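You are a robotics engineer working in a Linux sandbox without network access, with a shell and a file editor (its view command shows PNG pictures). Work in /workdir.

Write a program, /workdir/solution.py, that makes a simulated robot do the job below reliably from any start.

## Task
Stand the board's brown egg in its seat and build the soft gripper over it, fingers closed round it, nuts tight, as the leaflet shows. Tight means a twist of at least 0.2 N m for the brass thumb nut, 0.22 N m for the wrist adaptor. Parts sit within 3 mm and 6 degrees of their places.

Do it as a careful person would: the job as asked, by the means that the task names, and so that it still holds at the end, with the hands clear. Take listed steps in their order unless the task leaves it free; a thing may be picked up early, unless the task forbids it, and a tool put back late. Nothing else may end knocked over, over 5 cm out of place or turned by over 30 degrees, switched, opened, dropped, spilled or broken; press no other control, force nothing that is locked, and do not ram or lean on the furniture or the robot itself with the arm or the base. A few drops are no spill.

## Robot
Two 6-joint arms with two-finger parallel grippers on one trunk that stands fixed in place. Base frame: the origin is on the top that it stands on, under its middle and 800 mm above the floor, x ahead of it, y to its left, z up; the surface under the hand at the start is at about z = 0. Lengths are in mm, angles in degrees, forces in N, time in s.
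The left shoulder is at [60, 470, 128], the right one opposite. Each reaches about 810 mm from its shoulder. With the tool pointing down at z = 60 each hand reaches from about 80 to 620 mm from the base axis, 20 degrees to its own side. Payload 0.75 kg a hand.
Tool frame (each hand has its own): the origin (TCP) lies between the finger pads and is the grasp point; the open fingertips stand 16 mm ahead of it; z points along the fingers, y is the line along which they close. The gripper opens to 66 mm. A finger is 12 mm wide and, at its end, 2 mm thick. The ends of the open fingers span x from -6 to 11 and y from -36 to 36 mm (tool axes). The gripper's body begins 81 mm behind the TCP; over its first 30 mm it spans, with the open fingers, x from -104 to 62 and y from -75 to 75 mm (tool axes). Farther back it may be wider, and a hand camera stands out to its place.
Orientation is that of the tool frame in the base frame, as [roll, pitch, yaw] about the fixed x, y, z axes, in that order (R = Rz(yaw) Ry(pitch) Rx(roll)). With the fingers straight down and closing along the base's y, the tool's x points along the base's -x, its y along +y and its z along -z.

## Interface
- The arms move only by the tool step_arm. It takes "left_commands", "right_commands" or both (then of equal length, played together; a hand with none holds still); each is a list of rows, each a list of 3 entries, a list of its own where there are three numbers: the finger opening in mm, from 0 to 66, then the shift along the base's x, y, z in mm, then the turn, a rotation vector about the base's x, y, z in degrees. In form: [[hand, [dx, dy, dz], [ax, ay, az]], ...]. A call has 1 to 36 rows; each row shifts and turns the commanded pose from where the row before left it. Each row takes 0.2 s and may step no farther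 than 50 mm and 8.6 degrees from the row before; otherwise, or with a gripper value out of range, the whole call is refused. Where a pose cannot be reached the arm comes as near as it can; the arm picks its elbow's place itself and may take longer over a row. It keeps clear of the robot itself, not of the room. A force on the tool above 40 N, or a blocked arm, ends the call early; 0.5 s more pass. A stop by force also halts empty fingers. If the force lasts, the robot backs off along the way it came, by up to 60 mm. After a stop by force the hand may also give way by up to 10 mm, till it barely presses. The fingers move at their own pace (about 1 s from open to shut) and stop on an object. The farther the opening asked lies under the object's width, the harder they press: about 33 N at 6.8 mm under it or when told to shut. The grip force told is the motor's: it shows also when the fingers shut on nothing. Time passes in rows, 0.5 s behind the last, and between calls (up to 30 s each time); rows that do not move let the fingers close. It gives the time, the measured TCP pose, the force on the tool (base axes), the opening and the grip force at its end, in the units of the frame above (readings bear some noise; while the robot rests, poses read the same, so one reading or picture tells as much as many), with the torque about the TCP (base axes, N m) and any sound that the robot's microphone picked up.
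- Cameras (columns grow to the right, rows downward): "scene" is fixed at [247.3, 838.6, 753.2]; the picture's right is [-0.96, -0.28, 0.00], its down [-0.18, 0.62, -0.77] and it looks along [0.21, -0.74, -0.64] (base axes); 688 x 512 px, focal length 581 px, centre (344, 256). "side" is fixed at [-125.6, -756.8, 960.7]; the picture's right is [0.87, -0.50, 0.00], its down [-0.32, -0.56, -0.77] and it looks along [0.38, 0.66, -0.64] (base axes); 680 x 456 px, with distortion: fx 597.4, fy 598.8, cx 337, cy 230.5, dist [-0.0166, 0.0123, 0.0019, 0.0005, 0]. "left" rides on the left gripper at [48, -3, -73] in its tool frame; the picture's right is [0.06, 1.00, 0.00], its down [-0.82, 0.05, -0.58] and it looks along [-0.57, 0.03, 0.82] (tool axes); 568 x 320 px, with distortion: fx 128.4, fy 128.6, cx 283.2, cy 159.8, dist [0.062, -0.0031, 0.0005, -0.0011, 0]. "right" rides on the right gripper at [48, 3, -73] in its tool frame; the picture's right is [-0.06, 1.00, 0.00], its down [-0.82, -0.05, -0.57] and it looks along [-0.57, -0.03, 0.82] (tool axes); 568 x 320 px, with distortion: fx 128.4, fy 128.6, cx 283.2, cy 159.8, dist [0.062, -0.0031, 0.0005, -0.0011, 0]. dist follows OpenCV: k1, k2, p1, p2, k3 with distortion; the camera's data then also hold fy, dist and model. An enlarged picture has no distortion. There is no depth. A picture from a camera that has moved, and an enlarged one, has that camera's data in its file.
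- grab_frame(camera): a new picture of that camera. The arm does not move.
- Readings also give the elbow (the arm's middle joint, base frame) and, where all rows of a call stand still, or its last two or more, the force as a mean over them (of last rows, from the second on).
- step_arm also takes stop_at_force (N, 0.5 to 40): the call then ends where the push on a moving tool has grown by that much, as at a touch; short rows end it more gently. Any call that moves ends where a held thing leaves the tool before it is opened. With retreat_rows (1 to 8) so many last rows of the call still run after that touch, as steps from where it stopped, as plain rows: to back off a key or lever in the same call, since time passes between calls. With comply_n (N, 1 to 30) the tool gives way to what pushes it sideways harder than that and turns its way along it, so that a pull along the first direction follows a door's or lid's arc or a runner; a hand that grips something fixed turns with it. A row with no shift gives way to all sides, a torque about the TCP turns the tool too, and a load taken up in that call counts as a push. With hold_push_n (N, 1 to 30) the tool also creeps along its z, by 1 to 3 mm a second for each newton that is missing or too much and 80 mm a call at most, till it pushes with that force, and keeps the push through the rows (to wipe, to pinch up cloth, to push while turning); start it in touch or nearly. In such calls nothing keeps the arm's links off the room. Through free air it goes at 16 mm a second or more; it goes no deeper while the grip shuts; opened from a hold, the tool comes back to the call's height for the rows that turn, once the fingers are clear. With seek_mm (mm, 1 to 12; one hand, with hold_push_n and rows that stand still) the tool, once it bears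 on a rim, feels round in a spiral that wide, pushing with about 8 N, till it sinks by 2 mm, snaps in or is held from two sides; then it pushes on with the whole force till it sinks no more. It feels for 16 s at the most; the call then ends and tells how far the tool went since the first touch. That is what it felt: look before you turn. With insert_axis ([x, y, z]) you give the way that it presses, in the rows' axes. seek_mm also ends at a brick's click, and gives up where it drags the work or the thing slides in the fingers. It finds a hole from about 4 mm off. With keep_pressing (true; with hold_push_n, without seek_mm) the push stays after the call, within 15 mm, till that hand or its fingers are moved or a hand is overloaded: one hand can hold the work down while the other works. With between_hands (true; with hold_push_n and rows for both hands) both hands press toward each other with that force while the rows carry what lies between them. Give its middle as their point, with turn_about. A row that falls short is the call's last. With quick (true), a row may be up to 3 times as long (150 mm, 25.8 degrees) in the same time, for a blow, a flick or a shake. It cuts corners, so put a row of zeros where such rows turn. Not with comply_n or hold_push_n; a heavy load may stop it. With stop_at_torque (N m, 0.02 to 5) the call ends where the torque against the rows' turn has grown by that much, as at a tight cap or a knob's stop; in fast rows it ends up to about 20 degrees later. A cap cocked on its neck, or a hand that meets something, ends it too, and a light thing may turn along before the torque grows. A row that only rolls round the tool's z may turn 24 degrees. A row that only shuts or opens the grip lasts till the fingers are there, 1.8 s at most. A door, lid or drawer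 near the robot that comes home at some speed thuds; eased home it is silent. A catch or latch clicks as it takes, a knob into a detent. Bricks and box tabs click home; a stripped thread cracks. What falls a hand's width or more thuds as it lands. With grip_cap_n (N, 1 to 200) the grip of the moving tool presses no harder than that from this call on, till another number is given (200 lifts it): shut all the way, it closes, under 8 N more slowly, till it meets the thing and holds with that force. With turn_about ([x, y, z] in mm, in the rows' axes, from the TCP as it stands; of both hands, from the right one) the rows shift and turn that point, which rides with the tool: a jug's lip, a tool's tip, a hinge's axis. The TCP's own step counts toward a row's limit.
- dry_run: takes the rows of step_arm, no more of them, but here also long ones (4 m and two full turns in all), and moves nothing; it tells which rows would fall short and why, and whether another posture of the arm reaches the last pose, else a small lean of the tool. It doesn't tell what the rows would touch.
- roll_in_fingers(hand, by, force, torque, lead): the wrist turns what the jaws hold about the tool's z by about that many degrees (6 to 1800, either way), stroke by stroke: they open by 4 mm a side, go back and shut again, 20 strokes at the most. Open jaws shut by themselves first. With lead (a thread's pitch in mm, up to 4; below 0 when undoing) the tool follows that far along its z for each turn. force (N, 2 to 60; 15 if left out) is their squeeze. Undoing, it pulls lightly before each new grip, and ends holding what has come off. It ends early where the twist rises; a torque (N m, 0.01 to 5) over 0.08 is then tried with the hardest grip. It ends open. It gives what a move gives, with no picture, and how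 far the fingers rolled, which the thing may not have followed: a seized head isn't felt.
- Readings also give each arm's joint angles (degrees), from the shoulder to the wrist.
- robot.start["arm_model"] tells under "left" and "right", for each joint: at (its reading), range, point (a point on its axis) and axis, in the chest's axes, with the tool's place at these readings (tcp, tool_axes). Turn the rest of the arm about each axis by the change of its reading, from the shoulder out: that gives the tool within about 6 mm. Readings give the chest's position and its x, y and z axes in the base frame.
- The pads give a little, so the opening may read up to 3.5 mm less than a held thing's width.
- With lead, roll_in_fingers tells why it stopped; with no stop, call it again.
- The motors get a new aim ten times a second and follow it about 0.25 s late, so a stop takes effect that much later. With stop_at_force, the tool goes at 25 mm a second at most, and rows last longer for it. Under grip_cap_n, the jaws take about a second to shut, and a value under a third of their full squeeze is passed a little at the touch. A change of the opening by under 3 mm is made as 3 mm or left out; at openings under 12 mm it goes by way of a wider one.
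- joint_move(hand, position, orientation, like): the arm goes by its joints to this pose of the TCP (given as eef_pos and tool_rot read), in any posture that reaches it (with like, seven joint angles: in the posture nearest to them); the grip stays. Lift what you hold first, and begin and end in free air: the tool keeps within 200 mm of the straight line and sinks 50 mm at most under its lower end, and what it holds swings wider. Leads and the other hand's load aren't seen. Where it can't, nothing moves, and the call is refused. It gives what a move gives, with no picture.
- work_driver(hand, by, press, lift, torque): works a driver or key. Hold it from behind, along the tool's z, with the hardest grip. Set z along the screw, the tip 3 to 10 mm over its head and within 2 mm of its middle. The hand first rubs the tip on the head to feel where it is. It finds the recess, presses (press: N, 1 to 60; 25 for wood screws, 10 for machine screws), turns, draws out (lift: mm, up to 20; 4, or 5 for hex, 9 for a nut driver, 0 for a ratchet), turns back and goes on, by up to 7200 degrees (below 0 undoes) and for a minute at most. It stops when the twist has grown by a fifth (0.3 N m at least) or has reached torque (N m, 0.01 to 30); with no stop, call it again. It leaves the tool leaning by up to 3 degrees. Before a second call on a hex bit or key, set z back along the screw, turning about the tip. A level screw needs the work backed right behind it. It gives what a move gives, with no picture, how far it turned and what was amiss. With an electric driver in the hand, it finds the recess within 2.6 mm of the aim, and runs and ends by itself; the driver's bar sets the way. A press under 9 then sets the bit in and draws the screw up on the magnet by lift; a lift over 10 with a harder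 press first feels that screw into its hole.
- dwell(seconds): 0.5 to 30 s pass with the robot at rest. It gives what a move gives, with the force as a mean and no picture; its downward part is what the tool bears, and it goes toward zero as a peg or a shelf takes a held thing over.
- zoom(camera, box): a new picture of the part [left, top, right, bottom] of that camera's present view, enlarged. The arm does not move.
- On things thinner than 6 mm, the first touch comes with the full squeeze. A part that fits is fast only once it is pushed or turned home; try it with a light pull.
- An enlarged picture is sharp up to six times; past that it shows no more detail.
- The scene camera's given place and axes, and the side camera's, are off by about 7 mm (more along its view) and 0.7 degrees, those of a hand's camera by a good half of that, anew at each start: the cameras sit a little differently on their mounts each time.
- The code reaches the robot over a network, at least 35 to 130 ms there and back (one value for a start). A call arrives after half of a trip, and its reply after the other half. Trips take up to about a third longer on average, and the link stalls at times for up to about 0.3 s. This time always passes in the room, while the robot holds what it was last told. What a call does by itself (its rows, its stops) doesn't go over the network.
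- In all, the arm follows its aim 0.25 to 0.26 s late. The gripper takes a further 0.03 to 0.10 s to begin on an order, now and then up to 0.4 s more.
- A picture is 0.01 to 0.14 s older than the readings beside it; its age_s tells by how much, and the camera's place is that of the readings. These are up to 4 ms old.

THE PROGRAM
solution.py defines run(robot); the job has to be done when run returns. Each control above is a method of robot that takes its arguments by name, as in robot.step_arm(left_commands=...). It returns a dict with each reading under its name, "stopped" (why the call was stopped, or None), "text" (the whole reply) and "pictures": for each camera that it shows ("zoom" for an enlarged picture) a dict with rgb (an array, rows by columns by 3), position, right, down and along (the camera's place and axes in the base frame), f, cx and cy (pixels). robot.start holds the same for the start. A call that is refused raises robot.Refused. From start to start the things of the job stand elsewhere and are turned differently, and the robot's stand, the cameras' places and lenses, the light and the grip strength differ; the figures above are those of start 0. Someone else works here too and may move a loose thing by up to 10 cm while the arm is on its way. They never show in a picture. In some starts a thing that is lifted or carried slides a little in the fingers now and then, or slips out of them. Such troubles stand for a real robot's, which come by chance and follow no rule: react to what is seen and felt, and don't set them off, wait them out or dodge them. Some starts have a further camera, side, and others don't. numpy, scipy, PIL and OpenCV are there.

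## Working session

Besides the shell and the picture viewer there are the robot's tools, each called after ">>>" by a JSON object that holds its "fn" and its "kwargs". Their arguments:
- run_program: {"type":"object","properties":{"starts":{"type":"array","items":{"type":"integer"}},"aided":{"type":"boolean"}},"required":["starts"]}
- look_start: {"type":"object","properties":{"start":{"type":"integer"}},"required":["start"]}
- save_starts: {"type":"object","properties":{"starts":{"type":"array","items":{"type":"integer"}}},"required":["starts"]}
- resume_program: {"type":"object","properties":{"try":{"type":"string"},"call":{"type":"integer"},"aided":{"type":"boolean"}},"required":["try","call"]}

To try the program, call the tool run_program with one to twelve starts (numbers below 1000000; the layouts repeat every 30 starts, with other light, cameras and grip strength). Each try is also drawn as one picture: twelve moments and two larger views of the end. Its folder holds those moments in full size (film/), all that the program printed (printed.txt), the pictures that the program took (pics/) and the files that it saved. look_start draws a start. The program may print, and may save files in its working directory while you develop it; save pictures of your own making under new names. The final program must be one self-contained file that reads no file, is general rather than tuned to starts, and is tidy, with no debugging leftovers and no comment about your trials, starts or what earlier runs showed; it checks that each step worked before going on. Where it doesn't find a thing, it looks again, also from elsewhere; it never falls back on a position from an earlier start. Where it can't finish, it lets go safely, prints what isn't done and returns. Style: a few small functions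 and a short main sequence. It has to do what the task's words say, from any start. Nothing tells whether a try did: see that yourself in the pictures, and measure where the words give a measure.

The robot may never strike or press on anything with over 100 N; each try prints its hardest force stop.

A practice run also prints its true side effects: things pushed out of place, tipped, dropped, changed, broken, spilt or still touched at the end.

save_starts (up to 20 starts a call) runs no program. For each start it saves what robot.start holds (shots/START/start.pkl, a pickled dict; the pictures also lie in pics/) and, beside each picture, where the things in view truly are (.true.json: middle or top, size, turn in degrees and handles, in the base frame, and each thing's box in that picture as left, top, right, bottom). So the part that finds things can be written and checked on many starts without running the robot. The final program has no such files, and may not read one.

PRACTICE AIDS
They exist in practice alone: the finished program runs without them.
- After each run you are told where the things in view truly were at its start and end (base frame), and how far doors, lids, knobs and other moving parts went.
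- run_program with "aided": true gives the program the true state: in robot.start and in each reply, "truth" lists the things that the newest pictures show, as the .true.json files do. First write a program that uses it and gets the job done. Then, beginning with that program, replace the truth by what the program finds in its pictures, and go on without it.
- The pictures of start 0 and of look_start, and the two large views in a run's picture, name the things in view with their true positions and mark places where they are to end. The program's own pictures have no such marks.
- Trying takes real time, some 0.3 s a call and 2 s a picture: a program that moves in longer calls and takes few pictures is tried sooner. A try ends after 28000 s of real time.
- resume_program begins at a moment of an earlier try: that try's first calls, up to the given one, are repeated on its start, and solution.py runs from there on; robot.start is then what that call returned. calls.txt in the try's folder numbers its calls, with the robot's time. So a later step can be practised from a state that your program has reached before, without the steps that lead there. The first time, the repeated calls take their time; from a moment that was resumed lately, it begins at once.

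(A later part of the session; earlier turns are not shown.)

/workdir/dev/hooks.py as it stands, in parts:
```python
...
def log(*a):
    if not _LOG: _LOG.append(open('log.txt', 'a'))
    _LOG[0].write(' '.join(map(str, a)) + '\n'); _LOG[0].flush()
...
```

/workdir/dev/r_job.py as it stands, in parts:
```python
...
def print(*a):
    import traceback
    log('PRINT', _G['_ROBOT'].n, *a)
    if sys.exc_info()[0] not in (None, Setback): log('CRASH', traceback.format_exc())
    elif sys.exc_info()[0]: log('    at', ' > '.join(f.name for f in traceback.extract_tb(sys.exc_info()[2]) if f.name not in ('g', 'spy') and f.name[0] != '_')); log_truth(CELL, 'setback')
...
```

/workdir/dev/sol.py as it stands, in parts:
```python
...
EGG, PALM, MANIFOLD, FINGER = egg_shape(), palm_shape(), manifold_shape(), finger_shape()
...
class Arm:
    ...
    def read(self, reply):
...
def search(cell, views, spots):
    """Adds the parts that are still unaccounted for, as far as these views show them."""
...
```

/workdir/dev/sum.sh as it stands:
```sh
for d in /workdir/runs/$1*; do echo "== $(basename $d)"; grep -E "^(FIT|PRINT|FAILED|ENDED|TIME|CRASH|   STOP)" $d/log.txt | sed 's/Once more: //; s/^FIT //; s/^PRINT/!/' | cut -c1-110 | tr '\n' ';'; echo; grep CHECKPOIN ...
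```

```bash
cd /workdir; sh dev/sum.sh 054; grep -h "^MEASURE" runs/054*/log.txt | cut -c1-130 | head -60
```

```text
== 054_start150
seat 1;egg 1;palm 1;egg 2;finger 1;finger 2;finger 3;ring 1;ring 2;ring 3;manifold 1;
CHECKPOINT 1043 t 1096 wall 2060 cpu 208 {'step_arm': [674, 1184, 1083], 'grab_frame': [112, 105, 0], 'zoom': [257, 250, 0]}
== 054_start151
seat 1;egg 1;palm 1;egg 2;! 337 the egg does not sit right.;finger 1;finger 2;! 617 the finger does not sit right.;! 652 the finger does not sit right.;! 688 the finger does not sit right.;! 710 the fingers missed the finger.;FAILED the finger is not fitted;ENDED the finger is not fitted;
CHECKPOINT 710 t 782 wall 1414 cpu 161 {'step_arm': [445, 686, 768], 'grab_frame': [90, 75, 0], 'zoom': [175, 190, 0]}
== 054_start154
seat 1;egg 1;   STOP 122 stopped in row 1 (left hand): the held thing left the tool; the commanded pose is now the measured;! 122 the left hand met something.;palm 1;egg 2;finger 1;finger 2;finger 3;ring 1;ring 2;! 883 no hand gets at the ring.;ring 3;! 972 no hand gets at the ring.;! 992 the right hand met something.;! 1011 the ring is not where it was.;! 1025 the ring is not where it was seen.;FAILED the ring is not fitted;ENDED the ring is not fitted;
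CHECKPOINT 1025 t 1143 wall 2134 cpu 322 {'step_arm': [680, 1108, 1130], 'grab_frame': [107, 104, 0], 'zoom': [238, 258, 0]}
== 054_start162
seat 1;egg 1;palm 1;egg 2;finger 1;finger 2;finger 3;ring 1;ring 2;ring 3;manifold 1;
CHECKPOINT 1008 t 1000 wall 2012 cpu 215 {'step_arm': [641, 1105, 986], 'grab_frame': [107, 83, 0], 'zoom': [260, 281, 0]}
== 054_start163
seat 1;egg 1;palm 1;egg 2;finger 1;finger 2;finger 3;ring 1;ring 2;! 676 the ring is not where it was.;! 686 the ring is not where it was seen.;ring 3;   STOP 828 stopped in row 1 (left hand): the held thing left the tool; the commanded pose is now the measured;! 828 the left hand met something.;! 871 the fingers missed the ring.;manifold 1;
CHECKPOINT 1110 t 1256 wall 2201 cpu 266 {'step_arm': [687, 1180, 1244], 'grab_frame': [143, 120, 0], 'zoom': [280, 312, 0]}
== 054_start165
seat 1;egg 1;! 182 the egg does not sit right.;palm 1;egg 2;finger 1;! 503 the finger does not sit right.;! 536 the finger does not sit right.;! 571 the finger does not sit right.;! 605 the finger does not sit right.;FAILED the finger is not fitted;ENDED the finger is not fitted;
CHECKPOINT 605 t 674 wall 1231 cpu 135 {'step_arm': [379, 588, 661], 'grab_frame': [79, 63, 0], 'zoom': [147, 174, 0]}
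== 054_start166
seat 1;egg 1;palm 1;egg 2;finger 1;finger 2;finger 3;ring 1;ring 2;! 614 the ring has slipped.;   STOP 620 stopped in row 1 (right hand): the held thing left the tool; the commanded pose is now the measure;! 620 the right hand met something.;ring 3;! 756 the ring is not where it was seen.;manifold 1;
CHECKPOINT 1095 t 1169 wall 2234 cpu 276 {'step_arm': [664, 1245, 1155], 'grab_frame': [146, 110, 0], 'zoom': [285, 256, 0]}
== 054_start167
seat 1;egg 1;palm 1;egg 2;finger 1;finger 2;finger 3;ring 1;ring 2;ring 3;manifold 1;
CHECKPOINT 1072 t 1118 wall 2070 cpu 236 {'step_arm': [717, 1174, 1104], 'grab_frame': [110, 77, 0], 'zoom': [245, 243, 0]}
== 054_start170
seat 1;egg 1;! 213 the egg does not sit right.;palm 1;egg 2;finger 1;finger 2;finger 3;! 700 the finger does not sit right.;ring 1;ring 2;ring 3;manifold 1;
CHECKPOINT 1090 t 1199 wall 2196 cpu 217 {'step_arm': [701, 1280, 1185], 'grab_frame': [122, 98, 0], 'zoom': [267, 277, 0]}
== 054_start173
seat 1;egg 1;! 203 the egg does not sit right.;palm 1;egg 2;finger 1;finger 2;finger 3;ring 1;ring 2;ring 3;manifold 1;
CHECKPOINT 1116 t 1126 wall 2092 cpu 208 {'step_arm': [729, 1226, 1115], 'grab_frame': [113, 91, 0], 'zoom': [274, 275, 0]}
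== 054_start174
seat 1;egg 1;! 186 the egg does not sit right.;palm 1;egg 2;finger 1;finger 2;finger 3;ring 1;! 914 the ring is not where it was seen.;! 933 the ring is not where it was.;! 943 the ring is not where it was seen.;! 962 the right hand met something.;FAILED the ring is not fitted;ENDED the ring is not fitted;
CHECKPOINT 962 t 1010 wall 2017 cpu 219 {'step_arm': [616, 1071, 996], 'grab_frame': [83, 77, 0], 'zoom': [263, 331, 0]}
== 054_start176
seat 1;egg 1;palm 1;egg 2;finger 1;! 564 the finger does not sit right.;! 612 the left hand met something.;! 652 the finger is not where it was seen.;finger 2;finger 3;ring 1;ring 2;ring 3;manifold 1;
CHECKPOINT 1513 t 1689 wall 3097 cpu 330 {'step_arm': [1033, 1824, 1675], 'grab_frame': [137, 116, 0], 'zoom': [343, 493, 0]}
MEASURE False sure True est 2.9 dir 122 true 3 doubt [0.6 0.4 0.1 0.9 1.2 0. ] took 11
MEASURE False sure True est 3.4 dir 120 true 4 doubt [0.5 0.5 0.1 0.9 1.1 0. ] took 14
MEASURE False sure True est 1.2 dir -38 true 1 doubt [1.  0.5 0.2 1.  2.  0. ] took 16
MEASURE False sure True est 2.0 dir -121 true 1 doubt [0.7 1.  0.2 1.9 1.4 0. ] took 8
MEASURE False sure True est 1.4 dir 64 true 2 doubt [0.5 0.7 0.1 1.4 0.9 0. ] took 13
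MEASURE False sure True est 1.2 dir 50 true 2 doubt [0.6 0.7 0.1 1.4 1.1 0. ] took 12
MEASURE True sure True est 3.9 dir 85 true 5 doubt [0.6 0.6 0.1 1.1 1.3 0. ] took 24
MEASURE False sure True est 0.4 dir -5 true 1 doubt [0.7 0.9 0.2 1.8 1.4 0. ] took 15
MEASURE False sure True est 2.0 dir 156 true 2 doubt [0.6 0.5 0.1 1.1 1.2 0. ] took 7
MEASURE False sure True est 2.9 dir 170 true 3 doubt [0.4 0.7 0.1 1.4 0.8 0. ] took 13
MEASURE False sure True est 2.6 dir 54 true 3 doubt [0.5 0.5 0.1 1.  1.  0. ] took 20
MEASURE False sure True est 1.9 dir -175 true 2 doubt [0.6 0.5 0.1 0.9 1.2 0. ] took 12
MEASURE False sure True est 2.1 dir -179 true 2 doubt [0.6 0.5 0.1 1.1 1.2 0. ] took 12
MEASURE False sure True est 1.1 dir 27 true 2 doubt [0.6 0.7 0.1 1.4 1.2 0. ] took 7
MEASURE True sure True est 6.5 dir 38 true 8 doubt [0.6 0.6 0.1 1.1 1.1 0. ] took 16
MEASURE False sure True est 2.0 dir -105 true 2 doubt [0.6 0.6 0.1 1.2 1.2 0. ] took 12
MEASURE False sure True est 2.3 dir -93 true 2 doubt [0.5 0.5 0.1 1.  1.  0. ] took 12
MEASURE False sure True est 0.1 dir 173 true 0 doubt [0.6 0.7 0.1 1.4 1.2 0. ] took 10
MEASURE True sure True est 5.7 dir -154 true 6 doubt [0.6 0.6 0.1 1.1 1.2 0. ] took 19
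MEASURE True sure True est 3.9 dir 157 true 4 doubt [0.6 0.5 0.1 0.9 1.1 0. ] took 12
MEASURE False sure True est 0.8 dir -155 true 0 doubt [0.6 0.7 0.1 1.4 1.2 0. ] took 5
MEASURE False sure True est 0.8 dir -120 true 1 doubt [0.6 0.7 0.1 1.4 1.2 0. ] took 6
MEASURE False sure True est 1.0 dir -129 true 1 doubt [0.8 0.7 0.2 1.5 1.5 0. ] took 9
MEASURE False sure True est 0.5 dir 115 true 1 doubt [0.7 0.8 0.2 1.7 1.5 0. ] took 4
MEASURE False sure True est 1.0 dir 140 true 1 doubt [0.7 0.8 0.2 1.5 1.3 0. ] took 2
MEASURE False sure True est 1.4 dir -54 true 1 doubt [0.6 0.6 0.1 1.2 1.3 0. ] took 13
MEASURE False sure True est 1.1 dir -26 true 1 doubt [0.9 1.  0.2 1.9 1.8 0. ] took 5
MEASURE False sure True est 0.7 dir 174 true 1 doubt [0.5 0.6 0.1 1.2 0.9 0. ] took 18
MEASURE False sure True est 0.8 dir -171 true 1 doubt [0.4 0.8 0.1 1.7 0.8 0. ] took 10
MEASURE False sure True est 0.3 dir 143 true 2 doubt [0.6 1.  0.2 2.  1.1 0. ] took 25
MEASURE False sure True est 2.8 dir 88 true 4 doubt [0.6 0.8 0.2 1.6 1.1 0. ] took 13
MEASURE True sure True est 12.7 dir -45 true 13 doubt [0.4 0.9 0.1 1.7 0.8 0. ] took 11
MEASURE False sure True est 1.4 dir -20 true 2 doubt [0.6 0.7 0.2 1.4 1.3 0. ] took 5
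MEASURE False sure True est 2.2 dir -27 true 2 doubt [0.4 0.8 0.1 1.6 0.8 0. ] took 11
MEASURE False sure True est 1.0 dir -91 true 0 doubt [0.4 0.9 0.1 1.8 0.8 0. ] took 13
MEASURE True sure True est 13.5 dir -27 true 14 doubt [0.8 0.6 0.2 1.1 1.6 0. ] took 10
MEASURE True sure True est 4.5 dir -177 true 4 doubt [0.5 0.5 0.1 1.1 1.  0. ] took 14
MEASURE False sure True est 2.7 dir -87 true 3 doubt [0.6 0.5 0.1 1.  1.2 0. ] took 17
MEASURE True sure True est 4.5 dir -105 true 4 doubt [0.7 0.5 0.1 1.1 1.4 0. ] took 16
MEASURE False sure True est 2.2 dir 75 true 3 doubt [0.5 0.6 0.1 1.3 1.  0. ] took 13
MEASURE True sure True est 10.9 dir 74 true 11 doubt [1.2 0.9 0.2 1.8 2.5 0. ] took 22
MEASURE True sure True est 4.6 dir 107 true 5 doubt [0.7 0.5 0.1 0.9 1.3 0. ] took 15
MEASURE False sure True est 1.2 dir 131 true 1 doubt [0.7 0.8 0.2 1.6 1.4 0. ] took 12
MEASURE False sure True est 1.3 dir 118 true 1 doubt [0.7 0.5 0.1 0.9 1.3 0. ] took 14
MEASURE False sure True est 1.7 dir -166 true 1 doubt [0.6 0.5 0.1 0.9 1.1 0. ] took 19
MEASURE False sure True est 1.7 dir -164 true 2 doubt [0.6 0.6 0.1 1.1 1.2 0. ] took 15
MEASURE True sure True est 3.8 dir 171 true 4 doubt [0.5 0.6 0.1 1.3 0.9 0. ] took 20
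MEASURE False sure True est 1.7 dir 167 true 2 doubt [0.6 0.6 0.1 1.1 1.2 0. ] took 18
MEASURE True sure True est 9.9 dir 157 true 9 doubt [0.8 0.8 0.2 1.5 1.6 0. ] took 17
```

```bash
cd /workdir; python3 - <<'EOF'
import glob,re
for f in sorted(glob.glob('runs/054*/log.txt')):
    L=open(f).read().split('\n'); out=[]
    for l in L:
        if l.startswith('FIT'): out.append('| '+l[4:])
        if l.startswith('   EGG'): w=l.split(); out.append('%s@%s'%(w[6],w[1]))
        if l.startswith('MEASURE'): out.append('M'+l.split()[5])
        if l.split()[:1] in (['poke'],['draw_board'],['tamp'],['slide'],['nestle']): out.append('<%s %s>'%(l.split()[0], re.search(r'calls (\S+)',l)[1]))
    s=' '.join(out); print(f[14:17], s[s.index('| egg 2'):][:1500]); print()
EOF
```

```text
150 | egg 2 3@268 1@272 <nestle 268-296> M1.2 | finger 1 <slide 346-397> | finger 2 <slide 446-539> | finger 3 <slide 635-673> | ring 1 | ring 2 | ring 3 <draw_board 828-866> | manifold 1 <tamp 1015-1036> M2.0

151 | egg 2 3@306 2@310 3@317 4@319 <nestle 306-320> 5@321 M3.9 3@357 1@358 2@360 1@361 <nestle 353-369> M0.4 | finger 1 2@476 <slide 417-484> | finger 2 <slide 536-600> <slide 634-634> <slide 670-670> 4@713 2@715

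154 | egg 2 1@351 0@356 1@357 2@359 <nestle 347-360> 3@361 M2.6 | finger 1 0@478 1@480 2@487 3@489 4@492 5@501 <slide 410-550> 6@551 | finger 2 7@639 <slide 597-642> | finger 3 8@755 9@769 <slide 729-769> | ring 1 10@855 11@866 | ring 2 12@958 | ring 3 13@991 <draw_board 976-992>

162 | egg 2 0@289 1@290 2@291 1@292 2@297 <nestle 285-305> M1.1 | finger 1 3@395 <slide 358-406> | finger 2 <slide 453-494> | finger 3 4@579 <slide 537-580> | ring 1 | ring 2 5@732 | ring 3 6@808 | manifold 1 <poke 822-848> <poke 857-881> 7@897 <poke 883-905> 8@989 <tamp 971-992> M6.5

163 | egg 2 1@329 0@333 1@336 <nestle 325-336> 0@337 M0.1 | finger 1 <slide 386-421> | finger 2 1@500 <slide 471-514> | finger 3 <slide 556-595> | ring 1 2@652 | ring 2 3@709 4@788 | ring 3 5@943 | manifold 1 <poke 952-978> <poke 980-1003> 6@1062 <tamp 1072-1093> M5.7

165 | egg 2 <nestle 335-358> M1.0 | finger 1 0@456 <slide 407-485> <slide 519-519> 1@520 <slide 554-554> <slide 588-588>

166 | egg 2 2@252 1@261 <nestle 248-263> M1.4 | finger 1 <slide 311-351> | finger 2 <slide 398-434> | finger 3 <slide 478-510> | ring 1 | ring 2 | ring 3 | manifold 1 <poke 940-966> <poke 973-1000> <tamp 1067-1088> M1.1

167 | egg 2 2@370 <nestle 359-374> M0.3 | finger 1 <slide 433-501> | finger 2 <slide 552-588> | finger 3 3@670 <slide 628-678> | ring 1 | ring 2 | ring 3 4@883 | manifold 1 <poke 908-934> <poke 940-965> <tamp 1036-1057> M2.8

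170 | egg 2 3@366 2@371 1@372 0@377 <nestle 366-379> M1.0 | finger 1 1@413 <slide 431-509> | finger 2 2@585 6@593 5@598 3@599 <slide 554-601> 13@602 | finger 3 <slide 646-682> <slide 719-719> | ring 1 14@798 | ring 2 | ring 3 | manifold 1 <poke 955-980> <tamp 1054-1075> M13.5

173 | egg 2 1@381 2@389 3@400 <nestle 377-401> M2.2 | finger 1 4@475 5@513 <slide 464-522> | finger 2 6@621 <slide 574-625> | finger 3 <slide 667-727> 7@728 | ring 1 8@823 | ring 2 9@891 | ring 3 10@961 | manifold 1 <poke 986-1012> 11@1037 <tamp 1082-1102> M10.9

174 | egg 2 2@334 1@335 <nestle 329-345> M1.7 | finger 1 2@384 3@431 <slide 400-447> | finger 2 4@508 5@550 6@604 7@634 8@648 7@653 8@655 <slide 491-703> 9@704 | finger 3 10@780 11@804 13@806 11@809 <slide 750-900> | ring 1 <draw_board 947-962>

176 | egg 2 3@333 2@334 1@337 0@344 1@345 <nestle 329-358> 2@359 M1.7 | finger 1 3@433 4@464 5@487 6@492 5@503 6@509 9@544 <slide 422-547> 7@548 <slide 582-612> 8@622 9@623 7@625 <slide 689-743> | finger 2 8@841 9@843 10@848 <slide 788-854> 8@855 | finger 3 <slide 910-988> | ring 1 9@1091 | ring 2 | ring 3 | manifold 1 <poke 1366-1391> <tamp 1477-1500> M9.9
```

```bash
cd /workdir/dev; export OMP_NUM_THREADS=1; python3 eggfin.py 99 4 0 2 3 13 15; grep -n "MEASURE" ../runs/054_start173/log.txt | tail -1; tail -30 ../runs/054_start173/log.txt | cut -c1-150
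```

```text
4 [360.   0.] [(np.float64(2.2), 40, 0, (0, 80), 22), (np.float64(2.2), 40, 0, (0, 80), 14)]
0 [360. 100.] [(np.float64(2.2), 40, 0, (0, 80), 22), (np.float64(2.2), 40, 0, (0, 80), 14)]
2 [360. -50.] [(np.float64(2.2), 40, 0, (0, 80), 22), (np.float64(2.2), 40, 0, (0, 80), 14)]
3 [310.   0.] [(np.float64(2.2), 40, 0, (0, 80), 21), (np.float64(2.2), 40, 0, (0, 80), 13)]
13 [360. 250.] [(np.float64(2.2), 40, 0, (0, 80), 22), (np.float64(-6.1), 40, 0, (80, 90), 0)]
15 [360.  50.] [(np.float64(2.2), 40, 0, (0, 80), 22), (np.float64(2.2), 40, 0, (0, 80), 14)]
1243:MEASURE True sure True est 10.9 dir 74 true 11 doubt [1.2 0.9 0.2 1.8 2.5 0. ] took 22
   see 1105 scene stand True score 0.78 seen 558 sur 1 step [ 0.1  0.1 -0.   0.  -0.  -0.1] doubt [0.3 0.3 0.3 0.1 0.1 0.1]
   see 1105 scene egg True score 0.88 seen 27 sur 3 step [-0.5 -1.5 -0.1 -5.2  2.1 -0. ] doubt [2.2 2.2 0.7 5.  5.  0.1]
   see 1106 side palm True score 0.82 seen 181 sur 1 step [-0.   0.   0.1 -0.1  0.  -0. ] doubt [0.1 0.2 0.3 0.1 0.1 0.1]
   see 1106 side stand True score 0.80 seen 390 sur 3 step [-0.   0.2  0.2  0.  -0.  -0. ] doubt [0.2 0.2 0.3 0.1 0.1 0.1]
   see 1108 right board True score 0.78 seen 257 sur 2 step [ 0.8  0.8  1.   0.2 -0.1 -0. ] doubt [0.8 1.1 0.9 0.2 0.1 0.2]
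   see 1108 right palm True score 0.78 seen 150 sur 2 step [-0.2 -0.1 -0.2  0.  -0.1 -0. ] doubt [0.3 0.3 0.3 0.1 0.1 0.1]
   see 1108 right manifold True score 0.83 seen 54 sur 0 step [ 0.  -0.1 -0.1  0.1 -0.1  0. ] doubt [0.2 0.2 0.3 0.3 0.3 0.2]
   see 1108 right stand True score 0.75 seen 153 sur 1 step [ 0.1 -0.1 -0.  -0.1 -0.   0. ] doubt [0.2 0.2 0.2 0.1 0.1 0.1]
   see 1109 right palm True score 0.66 seen 148 sur 4 step [ 0.2  0.1 -0.2 -0.1  0.  -0. ] doubt [0.2 0.1 0.2 0.1 0.1 0.1]
   see 1109 right stand True score 0.81 seen 228 sur 2 step [ 0.1 -0.3 -0.  -0.1  0.   0. ] doubt [0.2 0.2 0.2 0.1 0.1 0.1]
   see 1109 right egg True score 0.85 seen 61 sur 2 step [-0.1 -1.8  0.3 -4.   0.3 -0. ] doubt [1.4 1.9 0.6 4.  2.9 0.1]
   see 1112 right board True score 0.75 seen 270 sur 2 step [-0.3 -0.3  0.3 -0.  -0.   0.1] doubt [0.9 0.9 0.8 0.2 0.2 0.2]
   see 1112 right palm True score 0.79 seen 173 sur 7 step [ 0.2  0.7  0.5  0.1  0.  -0. ] doubt [0.2 0.3 0.5 0.1 0.1 0.1]
   see 1112 right manifold True score 0.78 seen 85 sur 1 step [ 0.1  0.  -0.   0.2 -0.  -0. ] doubt [0.2 0.2 0.3 0.3 0.3 0.2]
   see 1112 right stand True score 0.82 seen 146 sur 3 step [0.1 0.2 0.1 0.  0.  0. ] doubt [0.2 0.2 0.2 0.1 0.1 0.1]
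   see 1113 right palm True score 0.67 seen 184 sur 4 step [0.1 0.2 0.1 0.  0.  0. ] doubt [0.2 0.1 0.2 0.1 0.1 0.1]
   see 1113 right stand True score 0.75 seen 193 sur 1 step [ 0.   0.1  0.1  0.   0.  -0. ] doubt [0.2 0.2 0.2 0.1 0.1 0.1]
   see 1113 right egg True score 0.85 seen 62 sur 1 step [ 0.8 -1.1 -0.1 -2.2 -1.6 -0. ] doubt [1.4 1.1 0.4 2.1 2.8 0.1]
   see 1115 right board True score 0.81 seen 160 sur 1 step [ 0.1  0.7  0.   0.2 -0.  -0. ] doubt [0.8 1.  0.8 0.2 0.1 0.1]
   see 1115 right palm True score 0.77 seen 58 sur 0 step [0.  0.1 0.1 0.  0.  0. ] doubt [0.3 0.4 0.4 0.1 0.1 0.1]
   see 1115 right manifold True score 0.74 seen 35 sur 0 step [-0.  -0.  -0.1  0.   0.1 -0. ] doubt [0.3 0.4 0.3 0.2 0.2 0.2]
   see 1115 right stand True score 0.73 seen 168 sur 0 step [-0.   0.2 -0.   0.   0.   0. ] doubt [0.2 0.4 0.2 0.1 0.1 0.1]
   see 1116 right stand True score 0.76 seen 220 sur 2 step [ 0.1 -0.2  0.1 -0.   0.  -0.1] doubt [0.2 0.2 0.2 0.1 0.1 0.1]
   see 1116 right egg True score 0.88 seen 44 sur 0 step [ 0.1 -0.3 -0.1 -0.6 -0.2  0. ] doubt [1.3 1.  0.2 2.  2.6 0.1]
    endwise egg 4 18.2
MEASURE True sure True est 10.9 dir 74 true 11 doubt [1.2 0.9 0.2 1.8 2.5 0. ] took 22
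CHECKPOINT 1116 t 1126 wall 2092 cpu 208 {'step_arm': [729, 1226, 1115], 'grab_frame': [113, 91, 0], 'zoom': [274, 275, 0]}
withdraw calls 1116-1117 t 1131 cpu 0.1 
    TRUTH end seat [-2, 0, 49] y69 t0; egg [-1, 2, 83] y-139 t11; palm [-8, 11, 203] y30 t0; finger [16, 31, 146] y61 t0; ring [19, -35, 203] y32 t0; 
    TRUTH end seat [-2, 0, 49] y69 t0; egg [-1, 2, 83] y-139 t11; palm [-8, 11, 203] y30 t0; finger [16, 31, 146] y61 t0; ring [19, -35, 203] y32 t0; 
```

```bash
cd /workdir; ls; ls src; wc -l src/*; cat dev/config.py; cat dev/r_job.py
```

```text
build.py
dev
lay.py
pics
runs
sheet.py
shots
solution.py
src
src_0
src_1
src_2
src_3
src_4
src_5
src_6
src_7
start0
a_geometry.py
b_shapes.py
c_vision.py
d_belief.py
e_arm.py
f_space.py
g_cell.py
h_parts.py
i_handling.py
j_job.py
   134 src/a_geometry.py
   250 src/b_shapes.py
   258 src/c_vision.py
    86 src/d_belief.py
   271 src/e_arm.py
    96 src/f_space.py
   275 src/g_cell.py
   228 src/h_parts.py
   658 src/i_handling.py
   182 src/j_job.py
  2438 total
LIMIT = 1700; SKIP = ('nut', 'adaptor', 'coupling')
_sits, _choose, _fit3 = sits_right, choose, fit
_ONCE = []
def sits_right(c, p):
    r = _sits(c, p)
    if p.shape is EGG and p.placed and not _ONCE: _ONCE.append(1); return False
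    return r
def choose(c, kind, site):
    parts = loose_parts(c, kind); places = move(inv(c.board.world()), np.array([p.centre() for p in parts]))
    if not c.drawn and not c.mishaps and kind.name == 'ring' and within(BEHIND_RACK, places).all() and START % 30 in (0, 1, 24, 26): draw_board(c)
    return _choose(c, kind, site)
def fit(c, name, base, way, *a, **k):
    if name == 'finger' and COUNT.get('finger', 0) == START % 3:
        f = _fit3(c, name, base, way @ along(X, [0, 0, 4]), *a, **k); f.site = Site(base, way); return f
    return _fit3(c, name, base, way, *a, **k)
def right_egg(c, egg): leans(c, egg, 5.2)
VERBOSE = 1; TRIES = 4; SKIP = (); LIMIT = 9999
START = int(''.join(ch for ch in os.getcwd().split('/')[-1].replace('mock', 'start').split('start')[-1].split('_')[0] if ch.isdigit()) or 0)
exec(open('/workdir/dev/config.py').read())
class TimeUp(BaseException): pass
_print = print
def print(*a):
    import traceback
    log('PRINT', _G['_ROBOT'].n, *a)
    if sys.exc_info()[0] not in (None, Setback): log('CRASH', traceback.format_exc())
    elif sys.exc_info()[0]: log('    at', ' > '.join(f.name for f in traceback.extract_tb(sys.exc_info()[2]) if f.name not in ('g', 'spy') and f.name[0] != '_')); log_truth(CELL, 'setback')
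_fit2 = fit
def fit(cell, name, base, *a, **k):
    if base is None: return
    try: return _fit2(cell, name, base, *a, **k)
    except Setback as e:
        log('FAILED', e); raise
_play = Arm.play
def _limited(s, *a, **k):
    if s.robot.time > _G.setdefault('T0', s.robot.time) + LIMIT: raise TimeUp
    r = _play(s, *a, **k)
    if r and 'seek_mm' not in k and 'stop_at_torque' not in k: log('   STOP', s.robot.n, r[:200])
    return r
Arm.play = _limited
def run(robot):
    try:
        c, _ = start(robot); build(c)
    except TimeUp: log('TIME UP')
    except Setback as e: log('ENDED', e)
    except Exception:
        import traceback; log('CRASH', traceback.format_exc())
    checkpoint(CELL); _G['LIMIT'] = 99999
    withdraw(CELL)
    for camera in CELL.fixed: CELL.snap(camera); log_truth(CELL, 'end')
```

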